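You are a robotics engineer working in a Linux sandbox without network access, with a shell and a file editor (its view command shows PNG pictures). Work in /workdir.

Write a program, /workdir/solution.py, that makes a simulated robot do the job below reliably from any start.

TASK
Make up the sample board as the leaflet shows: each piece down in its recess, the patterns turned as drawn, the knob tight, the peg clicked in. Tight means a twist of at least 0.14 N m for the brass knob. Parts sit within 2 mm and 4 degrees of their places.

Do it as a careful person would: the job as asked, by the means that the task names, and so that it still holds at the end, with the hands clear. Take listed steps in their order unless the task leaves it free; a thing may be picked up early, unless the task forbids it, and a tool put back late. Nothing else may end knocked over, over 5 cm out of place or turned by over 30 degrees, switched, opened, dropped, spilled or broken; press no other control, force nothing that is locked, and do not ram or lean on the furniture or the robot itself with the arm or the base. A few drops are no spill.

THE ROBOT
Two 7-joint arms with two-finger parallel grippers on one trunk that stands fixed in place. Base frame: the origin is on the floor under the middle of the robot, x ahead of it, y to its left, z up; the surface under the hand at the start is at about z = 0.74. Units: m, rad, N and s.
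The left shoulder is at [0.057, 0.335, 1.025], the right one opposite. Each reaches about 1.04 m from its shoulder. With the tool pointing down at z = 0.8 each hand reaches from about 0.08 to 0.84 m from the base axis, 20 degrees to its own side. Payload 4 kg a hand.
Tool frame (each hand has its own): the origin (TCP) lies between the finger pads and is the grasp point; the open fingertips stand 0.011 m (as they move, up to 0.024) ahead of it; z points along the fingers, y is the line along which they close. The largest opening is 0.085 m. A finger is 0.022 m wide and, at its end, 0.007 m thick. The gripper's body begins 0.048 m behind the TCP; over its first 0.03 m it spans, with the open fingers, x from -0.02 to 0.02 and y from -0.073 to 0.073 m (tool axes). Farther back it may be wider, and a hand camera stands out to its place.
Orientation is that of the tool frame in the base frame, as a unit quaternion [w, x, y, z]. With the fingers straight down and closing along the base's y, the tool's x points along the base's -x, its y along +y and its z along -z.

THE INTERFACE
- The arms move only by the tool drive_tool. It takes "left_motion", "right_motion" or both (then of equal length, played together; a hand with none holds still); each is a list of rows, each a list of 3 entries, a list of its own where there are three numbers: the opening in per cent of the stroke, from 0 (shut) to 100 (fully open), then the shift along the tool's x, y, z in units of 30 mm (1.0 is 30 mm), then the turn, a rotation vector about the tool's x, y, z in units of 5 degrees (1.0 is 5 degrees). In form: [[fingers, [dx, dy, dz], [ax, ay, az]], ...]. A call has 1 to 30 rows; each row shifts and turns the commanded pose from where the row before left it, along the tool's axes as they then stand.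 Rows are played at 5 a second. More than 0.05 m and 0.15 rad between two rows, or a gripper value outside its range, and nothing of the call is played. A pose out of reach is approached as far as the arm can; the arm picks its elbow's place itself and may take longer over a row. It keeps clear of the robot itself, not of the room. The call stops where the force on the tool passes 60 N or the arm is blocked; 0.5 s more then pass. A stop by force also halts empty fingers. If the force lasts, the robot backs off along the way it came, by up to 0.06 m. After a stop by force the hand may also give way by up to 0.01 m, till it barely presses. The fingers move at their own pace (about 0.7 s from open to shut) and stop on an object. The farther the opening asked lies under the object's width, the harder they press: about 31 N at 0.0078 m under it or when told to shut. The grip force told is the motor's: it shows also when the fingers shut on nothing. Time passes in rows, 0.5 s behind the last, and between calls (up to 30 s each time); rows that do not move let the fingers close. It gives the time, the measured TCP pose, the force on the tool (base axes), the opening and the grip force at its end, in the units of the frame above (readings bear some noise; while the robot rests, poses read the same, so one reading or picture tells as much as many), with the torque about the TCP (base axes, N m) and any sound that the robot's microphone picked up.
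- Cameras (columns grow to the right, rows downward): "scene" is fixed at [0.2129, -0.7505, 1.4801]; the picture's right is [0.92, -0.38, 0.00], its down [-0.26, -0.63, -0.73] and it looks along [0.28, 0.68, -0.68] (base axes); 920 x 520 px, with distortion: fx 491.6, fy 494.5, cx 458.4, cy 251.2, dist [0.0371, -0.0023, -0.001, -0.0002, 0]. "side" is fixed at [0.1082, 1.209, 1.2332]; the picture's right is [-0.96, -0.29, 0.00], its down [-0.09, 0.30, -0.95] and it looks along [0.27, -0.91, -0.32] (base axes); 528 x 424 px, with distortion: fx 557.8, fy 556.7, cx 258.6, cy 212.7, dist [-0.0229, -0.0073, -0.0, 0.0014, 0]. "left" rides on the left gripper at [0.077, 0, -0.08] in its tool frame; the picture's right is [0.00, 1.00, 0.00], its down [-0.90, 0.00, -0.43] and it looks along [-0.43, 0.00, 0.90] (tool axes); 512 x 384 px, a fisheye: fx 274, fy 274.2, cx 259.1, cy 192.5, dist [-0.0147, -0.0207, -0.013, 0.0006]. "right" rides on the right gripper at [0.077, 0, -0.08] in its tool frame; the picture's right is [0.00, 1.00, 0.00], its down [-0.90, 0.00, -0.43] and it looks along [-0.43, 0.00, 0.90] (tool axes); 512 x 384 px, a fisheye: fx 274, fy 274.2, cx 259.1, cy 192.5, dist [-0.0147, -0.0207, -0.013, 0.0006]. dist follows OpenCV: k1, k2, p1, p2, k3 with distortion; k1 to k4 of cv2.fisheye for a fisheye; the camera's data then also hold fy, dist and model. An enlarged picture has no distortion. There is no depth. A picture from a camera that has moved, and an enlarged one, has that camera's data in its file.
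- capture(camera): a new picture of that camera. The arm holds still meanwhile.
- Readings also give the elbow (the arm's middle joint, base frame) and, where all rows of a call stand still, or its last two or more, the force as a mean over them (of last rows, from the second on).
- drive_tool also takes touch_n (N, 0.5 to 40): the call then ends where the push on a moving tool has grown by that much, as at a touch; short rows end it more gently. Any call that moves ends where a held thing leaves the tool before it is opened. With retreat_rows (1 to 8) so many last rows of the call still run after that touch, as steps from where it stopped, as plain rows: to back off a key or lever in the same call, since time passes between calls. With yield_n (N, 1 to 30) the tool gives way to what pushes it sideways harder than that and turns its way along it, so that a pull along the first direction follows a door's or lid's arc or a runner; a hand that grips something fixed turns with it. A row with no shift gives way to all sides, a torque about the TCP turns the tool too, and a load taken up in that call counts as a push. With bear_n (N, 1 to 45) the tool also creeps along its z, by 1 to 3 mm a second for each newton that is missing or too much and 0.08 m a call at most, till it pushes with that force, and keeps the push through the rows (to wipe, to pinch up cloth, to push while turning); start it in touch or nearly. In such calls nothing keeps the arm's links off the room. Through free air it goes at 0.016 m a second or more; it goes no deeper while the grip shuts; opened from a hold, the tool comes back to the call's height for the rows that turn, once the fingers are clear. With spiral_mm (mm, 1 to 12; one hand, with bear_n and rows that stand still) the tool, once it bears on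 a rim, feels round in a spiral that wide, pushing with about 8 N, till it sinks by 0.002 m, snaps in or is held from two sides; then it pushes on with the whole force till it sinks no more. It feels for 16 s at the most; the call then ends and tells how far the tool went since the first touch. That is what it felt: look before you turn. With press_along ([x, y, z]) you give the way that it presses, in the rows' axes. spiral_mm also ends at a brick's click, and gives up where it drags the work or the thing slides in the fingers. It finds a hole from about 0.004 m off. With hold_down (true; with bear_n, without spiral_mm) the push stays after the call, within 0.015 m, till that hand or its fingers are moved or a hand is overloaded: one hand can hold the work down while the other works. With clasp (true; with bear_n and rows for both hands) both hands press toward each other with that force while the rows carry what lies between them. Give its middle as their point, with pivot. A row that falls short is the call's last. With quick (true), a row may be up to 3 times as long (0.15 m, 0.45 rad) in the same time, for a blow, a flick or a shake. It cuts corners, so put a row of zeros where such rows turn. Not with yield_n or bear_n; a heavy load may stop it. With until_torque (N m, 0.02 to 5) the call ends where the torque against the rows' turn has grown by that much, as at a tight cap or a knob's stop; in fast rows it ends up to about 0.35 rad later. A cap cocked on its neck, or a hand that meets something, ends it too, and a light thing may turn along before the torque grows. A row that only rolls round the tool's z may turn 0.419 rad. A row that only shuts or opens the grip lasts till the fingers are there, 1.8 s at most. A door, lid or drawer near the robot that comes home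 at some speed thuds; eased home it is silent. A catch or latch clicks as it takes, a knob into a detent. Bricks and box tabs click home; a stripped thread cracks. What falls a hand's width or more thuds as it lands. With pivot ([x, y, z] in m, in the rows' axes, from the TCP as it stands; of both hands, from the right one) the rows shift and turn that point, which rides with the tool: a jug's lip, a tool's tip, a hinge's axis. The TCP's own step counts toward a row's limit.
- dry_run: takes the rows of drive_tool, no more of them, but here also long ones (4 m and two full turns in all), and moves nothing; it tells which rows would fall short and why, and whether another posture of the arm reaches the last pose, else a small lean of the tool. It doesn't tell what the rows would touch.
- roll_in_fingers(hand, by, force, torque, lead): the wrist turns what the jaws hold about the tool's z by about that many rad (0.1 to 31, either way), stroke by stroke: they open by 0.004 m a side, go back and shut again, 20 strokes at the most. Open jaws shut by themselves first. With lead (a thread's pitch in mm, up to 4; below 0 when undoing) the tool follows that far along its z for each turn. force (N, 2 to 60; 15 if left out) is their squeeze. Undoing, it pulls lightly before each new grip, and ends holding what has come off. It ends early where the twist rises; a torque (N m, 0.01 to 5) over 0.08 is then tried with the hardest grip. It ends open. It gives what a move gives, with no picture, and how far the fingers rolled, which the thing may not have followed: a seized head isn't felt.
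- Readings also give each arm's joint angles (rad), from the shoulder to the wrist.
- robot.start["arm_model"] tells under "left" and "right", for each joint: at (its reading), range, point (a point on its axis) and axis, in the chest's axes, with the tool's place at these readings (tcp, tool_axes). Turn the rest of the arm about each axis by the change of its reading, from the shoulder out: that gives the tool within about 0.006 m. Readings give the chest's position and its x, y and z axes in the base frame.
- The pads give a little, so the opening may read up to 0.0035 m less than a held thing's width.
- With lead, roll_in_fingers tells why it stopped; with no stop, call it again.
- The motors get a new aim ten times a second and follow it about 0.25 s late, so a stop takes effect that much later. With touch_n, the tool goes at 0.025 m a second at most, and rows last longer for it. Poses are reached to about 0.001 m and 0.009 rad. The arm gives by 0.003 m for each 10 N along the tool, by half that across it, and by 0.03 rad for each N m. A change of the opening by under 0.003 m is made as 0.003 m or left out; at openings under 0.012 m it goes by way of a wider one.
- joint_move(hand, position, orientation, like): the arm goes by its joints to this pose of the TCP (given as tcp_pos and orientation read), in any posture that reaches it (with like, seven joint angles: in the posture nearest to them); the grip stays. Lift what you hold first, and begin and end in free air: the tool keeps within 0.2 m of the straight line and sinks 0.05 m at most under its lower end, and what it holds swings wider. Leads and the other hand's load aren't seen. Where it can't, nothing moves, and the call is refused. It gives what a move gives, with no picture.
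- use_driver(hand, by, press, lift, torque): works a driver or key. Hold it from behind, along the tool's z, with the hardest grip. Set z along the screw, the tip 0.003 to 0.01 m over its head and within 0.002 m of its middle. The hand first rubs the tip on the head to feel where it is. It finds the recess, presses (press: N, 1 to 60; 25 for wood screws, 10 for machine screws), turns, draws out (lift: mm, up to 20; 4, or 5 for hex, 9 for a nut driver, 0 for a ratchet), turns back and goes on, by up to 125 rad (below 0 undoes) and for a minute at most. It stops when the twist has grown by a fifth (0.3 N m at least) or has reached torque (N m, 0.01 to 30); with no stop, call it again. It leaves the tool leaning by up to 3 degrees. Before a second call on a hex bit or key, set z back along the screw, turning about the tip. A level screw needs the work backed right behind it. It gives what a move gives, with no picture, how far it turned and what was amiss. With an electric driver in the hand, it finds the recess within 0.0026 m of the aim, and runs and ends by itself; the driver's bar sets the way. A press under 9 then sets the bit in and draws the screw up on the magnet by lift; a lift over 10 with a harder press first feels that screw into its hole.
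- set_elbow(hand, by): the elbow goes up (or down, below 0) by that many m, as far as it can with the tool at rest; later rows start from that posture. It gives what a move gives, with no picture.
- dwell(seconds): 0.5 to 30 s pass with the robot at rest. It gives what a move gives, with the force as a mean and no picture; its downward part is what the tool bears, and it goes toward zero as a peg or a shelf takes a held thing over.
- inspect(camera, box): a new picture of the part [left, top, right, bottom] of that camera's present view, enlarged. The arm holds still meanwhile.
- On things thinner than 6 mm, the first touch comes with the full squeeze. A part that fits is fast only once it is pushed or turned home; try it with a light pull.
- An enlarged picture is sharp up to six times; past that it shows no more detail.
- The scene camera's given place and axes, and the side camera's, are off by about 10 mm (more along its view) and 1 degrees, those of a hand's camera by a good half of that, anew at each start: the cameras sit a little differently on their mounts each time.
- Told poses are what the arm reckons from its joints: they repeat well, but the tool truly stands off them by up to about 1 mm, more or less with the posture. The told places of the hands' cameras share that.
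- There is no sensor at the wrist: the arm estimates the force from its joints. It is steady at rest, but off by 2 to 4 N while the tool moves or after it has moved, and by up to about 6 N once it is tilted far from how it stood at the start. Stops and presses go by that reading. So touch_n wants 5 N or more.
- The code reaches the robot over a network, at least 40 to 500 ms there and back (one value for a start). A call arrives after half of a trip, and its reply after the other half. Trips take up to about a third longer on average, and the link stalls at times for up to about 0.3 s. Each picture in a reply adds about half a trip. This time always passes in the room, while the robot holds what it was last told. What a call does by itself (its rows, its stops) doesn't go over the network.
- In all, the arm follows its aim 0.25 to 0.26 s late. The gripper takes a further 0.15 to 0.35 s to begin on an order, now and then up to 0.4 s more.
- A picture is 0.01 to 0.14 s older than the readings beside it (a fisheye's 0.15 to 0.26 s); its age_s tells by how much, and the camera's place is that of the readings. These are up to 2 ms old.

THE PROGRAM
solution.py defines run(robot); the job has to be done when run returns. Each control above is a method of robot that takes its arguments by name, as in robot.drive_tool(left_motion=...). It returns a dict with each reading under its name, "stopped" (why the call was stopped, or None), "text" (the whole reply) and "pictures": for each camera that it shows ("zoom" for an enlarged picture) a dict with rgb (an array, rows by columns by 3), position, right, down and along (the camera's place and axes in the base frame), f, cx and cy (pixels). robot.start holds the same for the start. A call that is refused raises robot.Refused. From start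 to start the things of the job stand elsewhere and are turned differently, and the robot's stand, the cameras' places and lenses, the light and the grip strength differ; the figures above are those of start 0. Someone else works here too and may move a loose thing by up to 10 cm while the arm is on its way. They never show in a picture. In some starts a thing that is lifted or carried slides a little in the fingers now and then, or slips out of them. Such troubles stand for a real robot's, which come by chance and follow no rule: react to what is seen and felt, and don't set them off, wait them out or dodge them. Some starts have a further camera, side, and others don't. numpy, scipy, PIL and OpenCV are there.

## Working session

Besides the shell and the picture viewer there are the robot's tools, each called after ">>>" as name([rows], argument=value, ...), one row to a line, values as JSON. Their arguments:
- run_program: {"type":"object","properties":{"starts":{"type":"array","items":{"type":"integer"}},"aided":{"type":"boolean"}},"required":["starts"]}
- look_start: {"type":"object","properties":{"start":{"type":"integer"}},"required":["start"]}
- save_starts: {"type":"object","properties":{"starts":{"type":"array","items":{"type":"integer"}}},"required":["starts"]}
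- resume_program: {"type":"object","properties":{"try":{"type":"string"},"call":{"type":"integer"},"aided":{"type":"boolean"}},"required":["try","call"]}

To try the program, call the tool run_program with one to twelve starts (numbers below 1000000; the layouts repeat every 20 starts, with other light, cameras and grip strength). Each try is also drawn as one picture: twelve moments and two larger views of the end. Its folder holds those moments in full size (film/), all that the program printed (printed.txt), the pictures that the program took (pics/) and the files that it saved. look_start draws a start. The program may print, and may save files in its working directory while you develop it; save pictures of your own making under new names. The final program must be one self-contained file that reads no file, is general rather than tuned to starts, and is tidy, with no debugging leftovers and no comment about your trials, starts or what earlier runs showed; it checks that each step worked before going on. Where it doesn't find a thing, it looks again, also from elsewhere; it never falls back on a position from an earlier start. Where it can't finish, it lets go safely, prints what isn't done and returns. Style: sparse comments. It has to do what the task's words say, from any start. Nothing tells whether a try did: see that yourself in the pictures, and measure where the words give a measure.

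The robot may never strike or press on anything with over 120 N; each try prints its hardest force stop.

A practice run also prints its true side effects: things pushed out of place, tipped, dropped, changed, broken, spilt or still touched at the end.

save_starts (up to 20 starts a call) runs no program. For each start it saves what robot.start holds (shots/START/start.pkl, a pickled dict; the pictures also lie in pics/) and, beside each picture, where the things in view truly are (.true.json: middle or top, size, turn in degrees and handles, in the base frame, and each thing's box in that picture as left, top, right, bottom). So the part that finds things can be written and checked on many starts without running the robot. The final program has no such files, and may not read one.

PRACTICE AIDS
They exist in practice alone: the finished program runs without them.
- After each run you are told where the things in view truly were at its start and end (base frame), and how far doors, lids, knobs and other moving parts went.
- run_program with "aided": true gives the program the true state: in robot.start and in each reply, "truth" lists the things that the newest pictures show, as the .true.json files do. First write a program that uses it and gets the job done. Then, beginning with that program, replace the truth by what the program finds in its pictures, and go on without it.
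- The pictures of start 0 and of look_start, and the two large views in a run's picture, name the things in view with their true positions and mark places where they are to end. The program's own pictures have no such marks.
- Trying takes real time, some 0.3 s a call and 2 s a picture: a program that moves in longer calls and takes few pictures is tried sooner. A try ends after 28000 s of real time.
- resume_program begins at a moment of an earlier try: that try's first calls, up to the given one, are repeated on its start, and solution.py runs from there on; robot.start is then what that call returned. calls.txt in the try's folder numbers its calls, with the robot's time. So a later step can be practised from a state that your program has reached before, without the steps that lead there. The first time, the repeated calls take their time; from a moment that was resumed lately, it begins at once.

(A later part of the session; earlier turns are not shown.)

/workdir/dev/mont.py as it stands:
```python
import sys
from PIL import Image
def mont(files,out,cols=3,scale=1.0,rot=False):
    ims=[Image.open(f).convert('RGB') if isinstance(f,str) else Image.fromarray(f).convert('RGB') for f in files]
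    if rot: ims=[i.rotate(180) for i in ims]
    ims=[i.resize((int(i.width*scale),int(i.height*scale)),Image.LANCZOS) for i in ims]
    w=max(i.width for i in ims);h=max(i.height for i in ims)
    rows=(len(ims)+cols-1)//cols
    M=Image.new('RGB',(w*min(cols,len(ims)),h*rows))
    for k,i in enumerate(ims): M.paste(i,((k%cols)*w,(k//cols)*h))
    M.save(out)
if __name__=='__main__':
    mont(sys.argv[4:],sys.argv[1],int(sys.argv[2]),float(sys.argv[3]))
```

```bash
cd /workdir/dev && ls -la && wc -l p*.py debug.py lib.py && cat p1_geometry.py p2_kit.py
```

```text
total 196
drwxr-xr-x 2 agent agent  4096 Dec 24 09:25 .
drwxr-xr-x 7 agent agent  4096 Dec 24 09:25 ..
-rw-r--r-- 1 agent agent  1435 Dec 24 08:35 base.py
-rwxr-xr-x 1 agent agent   269 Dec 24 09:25 build.sh
-rw-r--r-- 1 agent agent  1004 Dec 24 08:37 cam.py
-rw-r--r-- 1 agent agent  3759 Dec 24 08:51 collect.py
-rw-r--r-- 1 agent agent  1690 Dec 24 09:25 debug.py
-rw-r--r-- 1 agent agent   244 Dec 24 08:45 fix0.pkl
-rw-r--r-- 1 agent agent  3067 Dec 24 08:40 head0.py
-rw-r--r-- 1 agent agent  2921 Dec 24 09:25 lib.py
-rw-r--r-- 1 agent agent   654 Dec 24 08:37 mont.py
-rw-r--r-- 1 agent agent  8343 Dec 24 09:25 p1_geometry.py
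-rw-r--r-- 1 agent agent  2101 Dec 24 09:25 p2_kit.py
-rw-r--r-- 1 agent agent 10683 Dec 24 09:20 p3_vision.py
-rw-r--r-- 1 agent agent 12014 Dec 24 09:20 p4_find.py
-rw-r--r-- 1 agent agent  7972 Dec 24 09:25 p5_hand.py
-rw-r--r-- 1 agent agent  3150 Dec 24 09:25 p6_plan.py
-rw-r--r-- 1 agent agent 11905 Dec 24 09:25 p7_job.py
-rw-r--r-- 1 agent agent   343 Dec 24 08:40 t1.py
-rw-r--r-- 1 agent agent   679 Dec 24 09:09 t10.py
-rw-r--r-- 1 agent agent   571 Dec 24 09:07 t11.py
-rw-r--r-- 1 agent agent   618 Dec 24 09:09 t12.py
-rw-r--r-- 1 agent agent   991 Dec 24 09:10 t13.py
-rw-r--r-- 1 agent agent   238 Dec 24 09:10 t14.py
-rw-r--r-- 1 agent agent  1282 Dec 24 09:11 t15.py
-rw-r--r-- 1 agent agent  1040 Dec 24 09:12 t16.py
-rw-r--r-- 1 agent agent   926 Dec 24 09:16 t17.py
-rw-r--r-- 1 agent agent   917 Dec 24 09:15 t18.py
-rw-r--r-- 1 agent agent   641 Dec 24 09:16 t19.py
-rw-r--r-- 1 agent agent  3670 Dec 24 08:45 t2.py
-rw-r--r-- 1 agent agent   260 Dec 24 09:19 t20.py
-rw-r--r-- 1 agent agent   608 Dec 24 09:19 t21.py
-rw-r--r-- 1 agent agent   738 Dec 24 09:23 t22.py
-rw-r--r-- 1 agent agent   514 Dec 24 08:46 t3.py
-rw-r--r-- 1 agent agent   355 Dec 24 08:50 t4.py
-rw-r--r-- 1 agent agent   443 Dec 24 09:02 t5.py
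-rw-r--r-- 1 agent agent  1635 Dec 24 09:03 t6.py
-rw-r--r-- 1 agent agent  1483 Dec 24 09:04 t7.py
-rw-r--r-- 1 agent agent  3312 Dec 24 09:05 t8.py
-rw-r--r-- 1 agent agent  1791 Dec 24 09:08 t9.py
  231 p1_geometry.py
   36 p2_kit.py
  207 p3_vision.py
  220 p4_find.py
  168 p5_hand.py
   68 p6_plan.py
  231 p7_job.py
   38 debug.py
   52 lib.py
 1251 total
"""Makes up the sample board: finds the parts with the hand cameras and fits them step by step."""
import functools
import itertools

import cv2
import numpy as np
from scipy.linalg import block_diag
from scipy.optimize import least_squares, linear_sum_assignment
from scipy.spatial import ConvexHull
from scipy.spatial.transform import Rotation

MM = 1e-3
DEG = np.pi / 180
X, Y, Z = np.eye(3)


# ---------------------------------------------------------------- geometry

def pose(rotation=np.eye(3), place=(0, 0, 0)):
    T = np.eye(4)
    T[:3, :3], T[:3, 3] = rotation, place
    return T


def shift(x=0.0, y=0.0, z=0.0):
    return pose(place=(x, y, z))


def turn(vector):
    return pose(cv2.Rodrigues(np.array(vector, float))[0])


def rotvec(T):
    return Rotation.from_matrix(T[:3, :3]).as_rotvec()


def inv(T):
    return pose(T[:3, :3].T, -T[:3, :3].T @ T[:3, 3])


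def apply(T, points):
    return np.asarray(points) @ T[:3, :3].T + T[:3, 3]


def norm(v):
    return np.linalg.norm(v, axis=-1)


def unit(v):
    return v / (norm(v)[..., None] + 1e-12)


def wrap(angle, period=2 * np.pi):
    return (angle + period / 2) % period - period / 2


def heading(v):
    return np.arctan2(v[1], v[0])


def compass(angle):
    return np.array([np.cos(angle), np.sin(angle), 0.0])


def swing(a, b):
    """Shortest rotation vector that takes direction a to direction b."""
    axis = np.cross(a, b)
    return unit(axis) * np.arctan2(norm(axis), a @ b)


def tilt(T):
    return np.arccos(np.clip(T[2, 2], -1, 1))


def nudged(T, step):
    """T shifted by step[:3] and turned about its own origin by step[3:], in base axes."""
    return pose(turn(step[3:])[:3, :3] @ T[:3, :3], T[:3, 3] + step[:3])


def block(xs, ys, zs):
    return np.array(list(itertools.product(xs, ys, zs)), float) * MM


def slab(length, width, height):
    return block(*[(-s / 2, s / 2) for s in (length, width, height)])


def lathed(*rings):
    angles = np.arange(28) * np.pi / 14
    return np.array([(r * np.cos(a), r * np.sin(a), z) for r, z in rings for a in angles]) * MM


class Solid:
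    """A union of convex parts, with points sampled along their edges."""
    lit_outside = False

    def __init__(self, *parts, spacing=2.5 * MM):
        self.parts = parts
        self.corners = np.vstack(parts)
        self.size = np.ptp(self.corners, axis=0)
        self.planes, samples = [], []
        for index, vertices in enumerate(parts):
            hull = ConvexHull(vertices)
            self.planes.append(np.unique(hull.equations.round(6), axis=0))
            for a, neighbours in enumerate(hull.neighbors):
                for b in neighbours[neighbours > a]:
                    na, nb = hull.equations[[a, b], :3]
                    if na @ nb < 0.9999:
                        p, q = vertices[np.intersect1d(hull.simplices[a], hull.simplices[b])]
                        n = max(1, int(norm(q - p) / spacing))
                        samples += [np.r_[p + (q - p) * (k + 0.5) / n, unit(q - p), na, nb, index] for k in range(n)]
        self.points, self.tangents, self.na, self.nb, owner = np.split(np.array(samples), [3, 6, 9, 12], axis=1)
        self.owner = owner.ravel()
        self.sharp = (self.na * self.nb).sum(1) < 0.8
        self.contours = [self]

    def hides(self, eye, points, owner=-1):
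        """Which points lie behind the solid as seen from the eye (all in its own frame)."""
        hidden = np.zeros(len(points), bool)
        for index, planes in enumerate(self.planes):
            start = points @ planes[:, :3].T + planes[:, 3] + 0.05 * MM
            rate = (eye - points) @ planes[:, :3].T + 1e-12
            at = -start / rate
            enter = np.where(rate < 0, at, 0).max(1)
            leave = np.where(rate > 0, at, 1).min(1)
            hidden |= (enter < leave) & (owner != index)
        return hidden

    def edges(self, eye):
        ray = eye - self.points
        a, b = (ray * self.na).sum(1) > 0, (ray * self.nb).sum(1) > 0
        keep = np.flatnonzero((a != b) | (a & self.sharp))
        if len(self.parts) > 1:
            keep = keep[~self.hides(eye, self.points[keep], self.owner[keep])]
        return self.points[keep], self.tangents[keep]

    def distance(self, points):
        return np.min([(points @ p[:, :3].T + p[:, 3]).max(-1) for p in self.planes], axis=0)

    def heights(self, T, points):
        """The height of the upper surface over or under each point; 0 where there is none."""
        tops = []
        for planes in self.planes:
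            planes = planes @ inv(T)
            level = points[:, :2] @ planes[:, :2].T + planes[:, 3]
            top = (-level / planes[:, 2].clip(1e-9))[:, planes[:, 2] > 0.01].min(1)
            tops.append(np.where((level + top[:, None] * planes[:, 2]).max(1) < 1e-4, top, 0))
        return np.max(tops, axis=0)


class Slab(Solid):
    """A flat piece. A lit side face merges with its top in a picture, a shaded one with its shadow."""

    def __init__(self, length, width, height=12, spacing=2.4 * MM):
        super().__init__(slab(length, width, height), spacing=spacing)
        self.contours = [Contour(self, lit) for lit in itertools.product((0, 1), (0, 1), (1,))]


class Contour:
    """The line round those faces of a slab that are lit, given by the axes that they face along."""
    lit_outside = False

    def __init__(self, solid, lit):
        self.solid, self.lit = solid, lit

    def edges(self, eye):
        s = self.solid
        a, b = ((((eye - s.points) * n).sum(1) > 0) & (np.abs(n) @ self.lit > 0.5) for n in (s.na, s.nb))
        return s.points[a != b], s.tangents[a != b]


class Rims:
    """The rims of rectangular recesses in the plane z = 0; they are darker inside."""
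    lit_outside = True

    def __init__(self, rectangles):
        self.rectangles = np.array(rectangles) * MM
        self.outlines = [np.array([(u + a * w / 2, v + b * h / 2, 0) for a, b in ((-1, -1), (1, -1), (1, 1), (-1, 1))]) * MM
                         for u, v, w, h in rectangles]
        samples = []
        for outline in self.outlines:
            for p, q in zip(outline, np.roll(outline, -1, axis=0)):
                along = np.linspace(0.1, 0.9, max(6, int(norm(q - p) / (5 * MM))))
                samples += [np.r_[p + (q - p) * t, unit(q - p)] for t in along]
        self.points, self.tangents = np.hsplit(np.array(samples), 2)

    def edges(self, eye):
        return self.points, self.tangents

    def contain(self, points):
        return (np.abs(points[:, None, :2] - self.rectangles[:, :2]) < self.rectangles[:, 2:] / 2).all(2).any(1)


def lowest(solids):
    return min(apply(T, solid.corners)[:, 2].min() for solid, T in solids)


def gap(these, those, enough=0.02):
    """The least distance between two lists of placed solids, counted up to `enough`."""
    least = enough
    for (a, A), (b, B) in itertools.product(these, those):
        T = inv(B) @ A
        corners = apply(T, a.corners)
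        if np.maximum(corners.min(0) - b.corners.max(0), b.corners.min(0) - corners.max(0)).max() < least:
            least = min(least, b.distance(np.vstack([corners, apply(T, a.points)])).min(),
                        a.distance(apply(inv(T), b.points)).min())
    return least


# ---------------------------------------------------------------- the hand's shape

STROKE = 85 * MM
DOWN = turn(np.pi * Y)
MOUNT = pose(np.array([[0, 1, 0], [-0.90259, 0, -0.43051], [-0.43051, 0, 0.90259]]).T, (0.077, 0, -0.08))
FINGER = Solid(np.vstack([block((-11.5, 11.5), (-0.5, 7.5), (0.5,)), block((-11.5, 11.5), (-0.5, 13), (-19,)),
                          block((-11.5, 11.5), (-0.5, 16), (-38,))]),
               np.vstack([block((-14, 14), (3, 22), (-36,)), block((-20, 20), (1, 34), (-48, -62))]), spacing=4 * MM)
PALM = Solid(block((-21, 21), (-66, 66), (-48, -80)), lathed((38, -72), (48, -110), (48, -330)),
             block((40, 102), (-28, 28), (-72, -145)), block((-58, -30), (-28, 28), (-78, -125)), spacing=15 * MM)


def tip_length(opening):
    """How far the fingertips stand ahead of the TCP; they swing on links."""
    return np.sqrt(0.0571 ** 2 - (opening / 2 - 0.0058) ** 2) - 0.033


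def hand_solids(tool, opening):
    finger = shift(0, opening / 2, tip_length(opening))
    return [(FINGER, tool @ finger), (FINGER, tool @ turn(np.pi * Z) @ finger), (PALM, tool)]


# ---------------------------------------------------------------- the kit (mm; u right and v up in the leaflet's plan)

BOARD_HEIGHT, RECESS_DEPTH, MAT_HEIGHT, STUD_HEIGHT = 19 * MM, 5 * MM, 9 * MM, 12 * MM
BOARD = Solid(block((-143, 143), (-145, 145), (-19, 0)), spacing=5 * MM)
STUD = Solid(lathed((3, 0), (3, 11), (2, 12)), spacing=0.7 * MM)
LEAFLET = Slab(420, 297, 2, spacing=0.01)
TILE, PAINT = Slab(45, 45), Slab(60, 40)
SHAPES = {
    "white": TILE, "patterned": TILE, "cream": PAINT, "yellow": PAINT, "orange": PAINT,
    "trim": Slab(195, 12), "marble": Slab(52, 40), "wood": Slab(70, 40),
    "knob": Solid(lathed((13.5, -1), (16, 1.5), (16, 11), (14, 13)), lathed((9, -14), (9, -1)), spacing=1.6 * MM),
    "peg": Solid(lathed((12, 13), (12, 18), (11, 19)), lathed((7.5, -7), (7.5, 13)),
                 block((-7.9, 7.9), (-7.9, 7.9), (-19, -7)), spacing=1.6 * MM),
}
# Lab colours, once the picture is balanced on the grey board.
COLOURS = {
    "white": (82, 1, 4), "patterned": (77, -5, 47), "cream": (81, 0, 12), "yellow": (77, -7, 55), "orange": (65, 10, 54),
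    "trim": (61, 4, 40), "marble": (68, 2, 3), "wood": (68, 4, 23), "knob": (52, 5, 40), "peg": (12, 0, 0),
}
COLUMNS = (-105, -55, -5, 45)
RIMS = Rims([(u, 103, 61.7, 41.7) for u in (-97, -30, 37)]
            + [(u, v, 46.7, 46.7) for v in (42, -48, -110) for u in COLUMNS]
            + [(-30, -3, 196.6, 13.7), (108, -22, 41.7, 53.7), (108, -97.5, 41.7, 71.7), (108, 103, 17.6, 17.6)])
STUD_PLACE = shift(108.2 * MM, 42 * MM)

# The leaflet's steps: kind, u, v and the allowed turns. A patterned tile's disc is centred on its corner (+x, +y).
ANY_TURN = (0, 90, 180, 270)
STEPS = (
    [("trim", -30, -3, (0, 180))] + [("white", u, v, ANY_TURN) for v in (-48, -110) for u in COLUMNS],
    [(kind, u, 103, (0, 180)) for kind, u in (("cream", -97), ("yellow", -30), ("orange", 37))]
    + [("patterned", u, 42, (angle,)) for u, angle in zip(COLUMNS, (270, 180, 0, 90))],
    [("marble", 108, -22, (90, 270)), ("wood", 108, -97.5, (90, 270)),
     ("knob", 108, 42, range(0, 360, 30)), ("peg", 108, 103, ANY_TURN)],
)
```

```bash
cd /workdir/dev && cat p3_vision.py p4_find.py
```

```text
# ---------------------------------------------------------------- pictures

class View:
    """A picture, its camera, and the solids (the hand's own fingers) that stand in it."""

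    def __init__(self, picture, gain=1.0):
        axes = np.column_stack([picture[k] for k in ("right", "down", "along")])
        self.T = pose(Rotation.from_matrix(axes).as_matrix(), picture["position"])
        self.tool, self.blockers, self.gain = None, [], gain
        self.rgb = np.asarray(picture["rgb"], np.uint8)
        self.f = picture["f"]
        self.focal = np.array([self.f, picture.get("fy", self.f)])
        self.centre = np.array([picture["cx"], picture["cy"]])
        self.model, self.dist = picture.get("model"), picture.get("dist")
        self.extent = np.array(self.rgb.shape[1::-1])
        self.cache = {}

    @property
    def eye(self):
        return self.T[:3, 3]

    def pixels(self, local):
        """Pixels of points given in the camera's own frame."""
        xy, depth = local[..., :2], np.maximum(local[..., 2], 1e-4)
        radius = norm(xy) + 1e-12
        out = radius / depth
        if self.model == "fisheye":
            angle = np.arctan(out)
            out = np.where(angle < 1.0, angle * np.polyval([*self.dist[::-1], 1], angle ** 2), 9.0)
        elif self.model:
            out = out * np.polyval([self.dist[1], self.dist[0], 1], np.minimum(out, 1.5) ** 2)
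        return xy * (out / radius)[..., None] * self.focal + self.centre

    def project(self, points):
        return self.pixels((points - self.eye) @ self.T[:3, :3])

    def within(self, uv, margin=2):
        return ((uv > margin) & (uv < self.extent - 1 - margin)).all(-1)

    def outline(self, solids):
        mask = np.zeros(self.rgb.shape[:2], np.uint8)
        for solid, T in solids:
            for part in solid.parts:
                points = apply(T, part)
                if ((points - self.eye) @ self.T[:3, 2]).min() > 5 * MM:
                    hull = cv2.convexHull(np.round(self.project(points) * 4).astype(np.int32))
                    cv2.fillConvexPoly(mask, hull, 1, shift=2)
        return mask

    def clear(self):
        """1 where the hand itself is not in the picture."""
        if "clear" not in self.cache:
            grow = 2 * int(self.f * 0.008) + 3
            self.cache["clear"] = 1 - cv2.dilate(self.outline(self.blockers), np.ones((grow, grow), np.uint8))
        return self.cache["clear"]

    def sees(self, points):
        uv = self.project(points)
        return self.within(uv) & (sample(self.clear(), uv) > 0)

    def lab(self):
        if "lab" not in self.cache:
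            self.cache["lab"] = cv2.cvtColor(np.float32(self.rgb * self.gain / 255), cv2.COLOR_RGB2Lab)
        return self.cache["lab"]

    def gradients(self, level):
        """Channels: the colour gradient at twice its angle (2), and the lightness gradient (2)."""
        if level not in self.cache:
            blurred = cv2.GaussianBlur(self.lab(), (0, 0), 0.7 * 2 ** level)
            gx, gy = (cv2.Scharr(blurred, -1, a, 1 - a, scale=1.6 ** level / 32) for a in (1, 0))
            self.cache[level] = np.dstack([(gx * gx - gy * gy).sum(2), 2 * (gx * gy).sum(2), gx[..., 0], gy[..., 0]])
        return self.cache[level]


def sample(image, uv):
    grid = np.asarray(uv, np.float32).reshape(len(uv), -1, 2)
    return cv2.remap(image, grid, None, cv2.INTER_LINEAR).reshape(uv.shape[:-1] + image.shape[2:])


def raster(T, half_x, half_y, step):
    """Points of a grid in the plane z = 0 of T; rows run along its y, columns along its x."""
    xs, ys = (np.arange(-round(h / step), round(h / step) + 1) * step for h in (half_x, half_y))
    return apply(T, np.dstack(np.meshgrid(xs, ys, [0.0])))


def mosaic(views, points):
    """The median colour of the points over the views, and whether each is seen at all."""
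    layers = np.full((len(views),) + points.shape, np.inf, np.float32)
    for layer, view in zip(layers, views):
        seen = view.sees(points)
        layer[seen] = sample(view.lab(), view.project(points))[seen]
    count = np.isfinite(layers).sum(0)
    layers.sort(axis=0)
    middle = np.take_along_axis(layers, np.stack([np.maximum(count - 1, 0) // 2, count // 2]), 0).mean(0)
    return np.float32(np.where(count > 0, middle, 0)), count[..., 0] > 0


def match_edges(shape, T, view, reach, others):
    """Looks across each visible model edge for a picture edge: Jacobian rows, offsets (m), strengths (0 to 1)."""
    points, tangents = shape.edges(apply(inv(T), view.eye))
    points, tangents = apply(T, points), tangents @ T[:3, :3].T
    keep = view.sees(points) if len(points) else np.zeros(0, bool)
    for solid, place in others:
        back = inv(place)
        keep[keep] = ~solid.hides(apply(back, view.eye), apply(back, points[keep]))
    points, tangents = points[keep], tangents[keep]
    if len(points) < 6:
        return np.zeros((0, 6)), np.zeros(0), np.zeros(0)
    across = np.cross(unit(points - view.eye), tangents)
    weight = norm(across)
    across = unit(across)
    uv = view.project(points)
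    along = unit(view.project(points + 1e-4 * tangents) - uv)
    normal = along[:, ::-1] * (1, -1)
    scale = ((view.project(points + 1e-4 * across) - uv) * normal).sum(1) / 1e-4
    normal *= np.sign(scale)[:, None]
    scale = np.abs(scale) + 1e-6
    span = max(reach * np.median(scale), 2.5)
    steps = np.linspace(-span, span, 21)
    level = int(np.clip(np.log2(span / 5), 0, 2))
    g = sample(view.gradients(level), uv[:, None] + normal[:, None] * steps[:, None])
    nx, ny = normal[:, :1], normal[:, 1:]
    if shape.lit_outside:
        response = 4 * np.maximum(g[..., 2] * nx + g[..., 3] * ny, 0)
    else:
        response = np.sqrt(np.maximum(g[..., 0] * (nx * nx - ny * ny) + g[..., 1] * 2 * nx * ny, 0))
    before, middle, after = response[:, :-2], response[:, 1:-1], response[:, 2:]
    peaks = (middle >= before) * (middle > after) * middle
    best = (np.arange(len(points)), (peaks / (peaks + 10) * (1 - 0.5 * (steps[1:-1] / span) ** 2)).argmax(1))
    strength = peaks ** 2 / (peaks ** 2 + 2.0 ** 2)
    bend = np.minimum(before[best] + after[best] - 2 * middle[best], -1e-6)
    found = steps[1:-1][best[1]] + np.clip((before[best] - after[best]) / (2 * bend), -0.5, 0.5) * span / 10
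    jacobian = np.hstack([across, np.cross(points - T[:3, 3], across)])
    long_enough = weight > 0.3
    return jacobian[long_enough], (found / scale)[long_enough], strength[best][long_enough]


FREE = (0.02, 0.02, 0.02, 0.5, 0.5, 0.5)
RESTING = (0.02, 0.02, 1 * MM, 0.02, 0.02, 0.5)
LEVEL = (0.02, 0.02, 1e-5, 1e-4, 1e-4, 0.5)


def fit(shape, start, views, reaches, slack=FREE, others=(), axes=np.eye(4)):
    """Pulls a shape's edges onto the pictures' edges; returns its pose and the share of edges found.

    reaches: how far (mm) to look for an edge in each round.
    slack: how far the pose is expected to lie from start, along and about the given axes."""
    T, total, support = start, np.zeros(6 + 3 * len(views)), 0.0
    # Each picture may be off by a little, the more so the farther the shape lies from the hand.
    doubt = [1e-5 if len(views) == 1 else 0.3 * MM + 0.004 * norm(v.tool[:3, 3] - T[:3, 3]) for v in views]
    prior = np.diag(1 / np.r_[slack, np.repeat(doubt, 3)])
    prior[:6, :6] = prior[:6, :6] @ np.kron(np.eye(2), axes[:3, :3].T)
    prior = prior.T @ prior
    for reach in np.array(reaches) * MM:
        matches = [match_edges(shape, shift(*off) @ T, v, reach, others) for v, off in zip(views, total[6:].reshape(-1, 3))]
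        J, offset, strength = map(np.concatenate, zip(*matches))
        if len(offset) < 15:
            return start, 0.0
        J = np.hstack([J, block_diag(*[m[0][:, :3] for m in matches])])
        step = np.zeros(len(total))
        for width in (0.6 * reach, 0.35 * reach, 0.25 * reach):
            w = strength / (1 + ((offset - J @ step) / width) ** 2) ** 2 / (3 * width) ** 2
            step = np.linalg.solve((J.T * w) @ J + prior, (J.T * w) @ offset - prior @ total)
        T, total = nudged(T, step[:6]), total + step
        support = np.mean(strength * np.exp(-0.5 * ((offset - J @ step) / max(0.6 * MM, 0.4 * reach)) ** 2))
    return T, support


def best_fit(shape, starts, views, rough=(6, 4, 3), fine=(2, 1.5, 1.2), slack=FREE, others=()):
    """Fits each contour from every start and follows up the best few; returns a pose and its support."""
    def attempt(contour, T, reaches):
        along = turn(heading(T[:3, 0]) * Z)
        narrow = np.minimum(slack, (1, 1, 1, 0.05 if shape.size[1] < 0.02 else 1, 1, 1))
        return (*fit(contour, T, views, reaches, narrow, others, along), contour)

    fits = sorted((attempt(contour, T, rough) for contour in shape.contours for T in starts), key=lambda f: -f[1])
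    fits = [attempt(contour, T, fine) for T, _, contour in fits[:4]]
    rated = [(T, (2 * support + fit(shape, T, views, fine[-1:], (1e-5,) * 6, others)[1]) / 3) for T, support, _ in fits]
    return max(rated, key=lambda f: f[1])


def find_board(view, guess, span, yaws):
    """Matches the pattern of recesses within span of a guess; returns the pose in this view and its support."""
    step = 2.5 * MM
    frame = shift(*guess[:3, 3])
    points = raster(frame, span + 0.2, span + 0.2, step / 2)
    uv = view.project(points)
    lab = sample(view.lab(), uv)
    grey = view.within(uv) & (sample(view.clear(), uv) > 0) & (lab[..., 2] < 14) & (lab[..., 0] < 72)
    grey = cv2.erode(grey.astype(np.uint8), np.ones((7, 7), np.uint8))
    lines = np.minimum(cv2.morphologyEx(lab[..., 0], cv2.MORPH_BLACKHAT, np.ones((9, 9), np.uint8)), 8)
    lines = cv2.GaussianBlur(np.where(grey, lines, -1).astype(np.float32), (0, 0), 1.5)[::2, ::2]
    matches = []
    for yaw, scale in itertools.product(heading(guess[:3, 0]) + np.array(yaws) * DEG, (0.95, 1, 1.05)):
        template = np.zeros((161, 161), np.float32)
        for outline in RIMS.outlines:
            corners = apply(turn(yaw * Z), outline)[:, :2] * scale / step + 80
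            cv2.polylines(template, [np.round(corners * 8).astype(np.int32)], True, 1, shift=3)
        template = cv2.GaussianBlur(template, (0, 0), 1) - 0.85 * cv2.GaussianBlur(template, (0, 0), 5)
        _, score, _, (column, row) = cv2.minMaxLoc(cv2.matchTemplate(lines, template, cv2.TM_CCORR))
        centre = view.eye + (points[2 * (row + 80), 2 * (column + 80)] - view.eye) / scale
        matches.append((score / scale, shift(*centre) @ turn(yaw * Z)))
    matches.sort(key=lambda m: -m[0])
    fits = [fit(RIMS, T, [view], (8, 6, 4, 3, 2, 1.5, 1), (0.02, 0.02, 0.02, 0.02, 0.02, 0.1)) for _, T in matches[:4]]
    return max(fits, key=lambda f: f[1])


# ---------------------------------------------------------------- what lies where

class Part:
    def __init__(self, kind, T):
        self.kind, self.shape, self.T = kind, SHAPES[kind], T

    @property
    def place(self):
        return self.T[:3, 3]


class Plan:
    """The table as seen from straight above, pieced together from several views."""
    step = 1.5 * MM

    def __init__(self, views, frame, half_x, half_y):
        self.frame, self.points = frame, raster(frame, half_x, half_y, self.step)
        self.lab, self.seen = mosaic(views, self.points)
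        self.chroma = norm(self.lab[..., 1:])
        self.half = int(np.hypot(*self.seen.shape)) // 2

    def turned(self, image, yaw):
        R = turn(yaw * Z)[:2, :2]
        M = np.c_[R, np.array(self.seen.shape[::-1]) // 2 - R @ (self.half, self.half)]
        return cv2.warpAffine(np.float32(image), M, (2 * self.half + 1,) * 2, flags=cv2.INTER_LINEAR | cv2.WARP_INVERSE_MAP)

    def pose_at(self, yaw, column, row):
        return self.frame @ turn(yaw * Z) @ shift((column - self.half) * self.step, (row - self.half) * self.step)

    def rectangles(self, shapes):
        """Places where edges outline one of the shapes: (score, shape, pose), the best first."""
        valid = cv2.erode(np.uint8(self.seen), np.ones((7, 7), np.uint8))[..., None]
        gx, gy = (cv2.Scharr(cv2.GaussianBlur(self.lab, (0, 0), 0.7), -1, a, 1 - a, scale=1 / 32) * valid for a in (1, 0))
        tensor = np.dstack([(gx * gx - gy * gy).sum(2), 2 * (gx * gy).sum(2)])
        found = []
        for yaw in np.arange(0, 180, 3) * DEG:
            g = self.turned(tensor @ compass(2 * yaw)[:2], yaw)
            g = np.sign(g) / (1 + 2.2 / np.sqrt(np.abs(g) + 1e-6))
            ends = cv2.GaussianBlur(cv2.dilate(g, np.ones((1, 3))), (5, 1), 1)
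            sides = cv2.GaussianBlur(cv2.dilate(-g, np.ones((3, 1))), (1, 5), 1)
            for shape in shapes:
                a, b = np.round(shape.size[:2] / self.step / 2).astype(int)
                end, side = cv2.blur(ends, (1, 2 * b - 1)), cv2.blur(sides, (2 * a - 1, 1))
                four = np.array([np.roll(end, a, 1), np.roll(end, -a, 1), np.roll(side, b, 0), np.roll(side, -b, 0)])
                score = (four.mean(0) + four.min(0)) / 2
                found += [(score[r, c], shape, self.pose_at(yaw, c, r)) for r, c in peaks_of(score, 0.3, 11)]
        kept = []
        for score, shape, T in sorted(found, key=lambda f: -f[0]):
            if not any(norm(K[:3, 3] - T[:3, 3]) < 0.02 and (s is shape or best > score + 0.15) for best, s, K in kept):
                kept.append((score, shape, T))
        return kept

    def blobs(self, radius, dark=False):
        """Places that differ from their surroundings all round, the plainest first."""
        r = radius / self.step
        relief = norm(cv2.morphologyEx(self.lab, cv2.MORPH_GRADIENT, np.ones((3, 3))))
        look = cv2.GaussianBlur(np.dstack([self.lab, relief]), (0, 0), r / 8)
        score = np.min([norm(look - np.roll(look, np.int32(r * compass(a)[:2]), (0, 1)))
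                        for a in np.arange(0, 360, 15) * DEG], axis=0)
        score *= cv2.erode(np.uint8(self.seen), np.ones((21, 21))) * (look[..., 0] < 30 if dark else look[..., 2] > 12)
        return [self.points[spot] for spot in peaks_of(score, 5, 2 * int(r / 2) + 1)]


def peaks_of(score, least, apart):
    spots = np.argwhere((score > least) & (score == cv2.dilate(score, np.ones((apart, apart)))))
    return sorted(map(tuple, spots), key=lambda spot: -score[spot])


def identify(shape, T, views):
    """The flat part of this shape whose colours lie at T, or None."""
    points = raster(shift(z=shape.size[2] / 2), *(shape.size[:2] / 2 - 3 * MM), 1.5 * MM)
    lab, seen = mosaic(views, apply(T, points))
    if seen.mean() < 0.4:
        return None
    lab, points = lab[seen], points[seen]
    kinds = [kind for kind in SHAPES if SHAPES[kind] is shape]
    if shape is TILE:
        contrasts = []
        for angle in ANY_TURN:
            disc = norm(points - apply(turn(angle * DEG * Z), TILE.size / 2)) < TILE.size[0]
            contrasts.append(lab[disc, 2].mean() - lab[~disc, 2].mean() if 0.05 < disc.mean() < 0.95 else 0)
        kinds = ["white"]
        if max(contrasts) > 8:
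            kinds, T = ["patterned"], T @ turn(ANY_TURN[np.argmax(contrasts)] * DEG * Z)
    colour = np.median(lab, axis=0)
    off, kind = min((norm((colour - COLOURS[k]) / (8, 3 + 0.05 * COLOURS[k][2], 3 + 0.16 * COLOURS[k][2])), k) for k in kinds)
    identify.colour=colour
    return Part(kind, T) if off < 3.2 and (kind != "trim" or colour[2] > 0.33 * (colour[0] + 16)) else None


def jiggled(T, by, angle):
    return [T] + [T @ shift(0, y) @ turn(a * Z) for y in (-by, by) for a in (-angle, angle)]


class Bench:
    """What is known of the table: the board, the mats, the leaflet and the parts."""

    def __init__(self, board):
        self.board, self.mats, self.leaflet = board, [], []
        self.loose, self.fitted = [], []

    @property
    def table(self):
        return self.board[2, 3] - BOARD_HEIGHT

    def solids(self, but=None):
        fixed = [(BOARD, self.board), (STUD, self.board @ STUD_PLACE)] + self.mats + self.leaflet
        return fixed + [(p.shape, p.T) for p in self.loose + self.fitted if p is not but]

    def floor(self, points, parts=()):
        """The height of what lies under each point."""
        board = BOARD.heights(self.board, points) - RECESS_DEPTH * RIMS.contain(apply(inv(self.board), points))
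        others = [shape.heights(T, points) for shape, T in self.mats + [(p.shape, p.T) for p in parts]]
        return np.max([board] + others, axis=0).clip(self.table)

    def rests(self, shape, T, parts):
        """The poses in which a slab could lie still at about T."""
        under = raster(shift(*T[:3, 3]) @ turn(heading(T[:3, 0]) * Z), *(shape.size[:2] / 2 - 2 * MM), 2 * MM).reshape(-1, 3)
        under[:, 2] = self.floor(under, [p for p in parts if norm(p.place - T[:3, 3]) < 0.13])
        planes = ConvexHull(np.vstack([under, under * (1, 1, 0)])).equations
        planes = planes[planes[:, 2] > 0.5]
        probes = T[:3, 3] + np.array([0 * X] + [6 * MM * compass(a) for a in np.arange(0, 360, 45) * DEG])
        tops = -(probes[:, :2] @ planes[:, :2].T + planes[:, 3]) / planes[:, 2]
        poses = []
        for index in tops.argmin(1):
            up = planes[index, :3]
            if all(up @ P[:3, 2] < np.cos(4 * DEG) for P in poses):
                P = nudged(T, np.r_[0, 0, tops[0, index] + shape.size[2] / 2 / up[2] - T[2, 3], swing(T[:3, 2], up)])
                poses.append(P)
        return poses

    def settle(self, shape, guesses, views, parts):
        """The pose of a slab that lies near the guesses; one in which it could rest is preferred."""
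        T, support = best_fit(shape, guesses, views)
        resting = best_fit(shape, self.rests(shape, T, parts), views, (4, 3, 2), slack=RESTING)
        return resting if resting[1] > support - 0.12 else (T, support - 0.12)

    def find_leaflet(self, plan, views):
        paper = (plan.chroma < 14) & (plan.lab[..., 0] > 52) & (apply(inv(self.board), plan.points)[..., 1] > 0.13)
        width = round(LEAFLET.size[0] / plan.step)
        template = np.pad(np.ones((14, width), np.float32), ((14, 0), (30, 30)), constant_values=-1)
        matches = []
        for yaw in np.arange(-30, 31, 2) * DEG:
            _, score, _, (c, r) = cv2.minMaxLoc(cv2.matchTemplate(plan.turned(paper, yaw), template, cv2.TM_CCORR))
            matches.append((score / (14 * width), plan.pose_at(yaw, c + 30 + width / 2, r + 14)))
        score, foot = max(matches, key=lambda m: m[0])
        if score > 0.4:
            guess = foot @ shift(z=-14 * MM) @ turn(60 * DEG * X) @ shift(y=LEAFLET.size[1] / 2)
            self.leaflet = [(LEAFLET, fit(LEAFLET, guess, views, (16, 10, 6, 4), LEVEL)[0])]

    def find_mats(self, plan):
        beside = BOARD.distance(apply(inv(self.board), plan.points)) > 8 * MM
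        grey = np.uint8(plan.seen & beside & (plan.chroma < 11) & (abs(plan.lab[..., 0] - 43) < 15))
        count, labels, stats, _ = cv2.connectedComponentsWithStats(cv2.morphologyEx(grey, cv2.MORPH_OPEN, np.ones((7, 7))))
        self.mats = []
        for label in range(1, count):
            if stats[label, cv2.CC_STAT_AREA] * plan.step ** 2 < 0.025:
                continue
            points = plan.points[labels == label][::3]
            boxes = [(np.percentile(apply(turn(-yaw * Z), points)[:, :2], (0.7, 99.3), axis=0), yaw)
                     for yaw in np.arange(0, 90, 0.5) * DEG]
            box, yaw = min(boxes, key=lambda b: np.ptp(b[0], axis=0).sum())
            size = np.ptp(box, axis=0) / MM + 12
            if 200 < size.min() and size.max() < 360:
                T = turn(yaw * Z) @ shift(*box.mean(0), self.table + MAT_HEIGHT / 2)
                self.mats.append((Slab(*size, MAT_HEIGHT / MM, spacing=0.01), T))

    def taken(self, shape, T, parts, margin=-1 * MM):
        """Whether the shape would lie within one of the parts, or behind the leaflet."""
        middle = apply(T, np.vstack([np.zeros(3), 0.5 * slab(*shape.size / MM)]))
        for sheet, S in self.leaflet:
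            x, _, z = apply(inv(S), (*T[:2, 3], self.table))
            if z < 0 and abs(x) < sheet.size[0] / 2:
                return True
        return any(p.shape.distance(apply(inv(p.T), middle)).min() < margin for p in parts)

    def stances(self, kind, place):
        """The ways in which the knob or the peg may rest at a place."""
        yaws = np.array((0, 30, 60) if kind == "peg" else (0,)) * DEG
        turns = [turn(yaw * Z) @ end for yaw in yaws for end in (np.eye(4), DOWN)]
        turns += [turn(yaw * Z) @ turn((82 if kind == "peg" else 90) * DEG * X) for yaw in np.arange(0, 360, 30) * DEG]
        return [shift(*place[:2], self.floor(place[None])[0] - apply(T, SHAPES[kind].corners)[:, 2].min()) @ T for T in turns]

    def missing(self):
        kinds = [kind for step in STEPS for kind, *_ in step]
        for part in self.loose + self.fitted:
            kinds.remove(part.kind)
        return kinds

    def find_parts(self, plan, views):
        """Adds those of the missing parts that the views show."""
        known, found = self.loose + self.fitted, []
        for score, shape, T in plan.rectangles({SHAPES[k] for k in self.missing() if isinstance(SHAPES[k], Slab)}):
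            T = T @ shift(z=-6 * MM)
            if not self.taken(shape, T, known) and identify(shape, T, views):
                near = nearest(views, T[:3, 3])
                T, support = self.settle(shape, [T] if score > 0.7 and shape.size[0] < 0.1 else jiggled(T, 4 * MM, 3 * DEG), near, known)
                part = identify(shape, T, near)
                if part and support > 0.35 and support + score > 0.8 and T[2, 3] > self.table:
                    found.append((support + score, part));part.colour=identify.colour
        for merit, part in sorted(found, key=lambda f: -f[0]):
            if part.kind in self.missing() and not self.taken(part.shape, part.T, self.loose + self.fitted):
                part.merit = merit
                self.loose.append(part)
        for kind in {"knob", "peg"}.intersection(self.missing()):
            shape, known = SHAPES[kind], self.loose + self.fitted
            places = [p for p in plan.blobs(0.032, dark=kind == "peg") if not self.taken(STUD, shift(*p), known, 10 * MM)]
            fits = [best_fit(shape, self.stances(kind, p), nearest(views, p), (8, 6, 4, 3), (3, 2, 1.5, 1.5))
                    for p in places[:3]]
            T, support = max(fits, key=lambda f: f[1], default=(None, 0))
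            if support > 0.2:
                self.loose.append(Part(kind, T))
                self.loose[-1].merit = [round(f[1],2) for f in fits]


def nearest(views, place, count=5):
    seeing = [v for v in views if v.sees(place[None])[0]] or views
    return sorted(seeing, key=lambda v: norm(v.eye - place))[:count]
```

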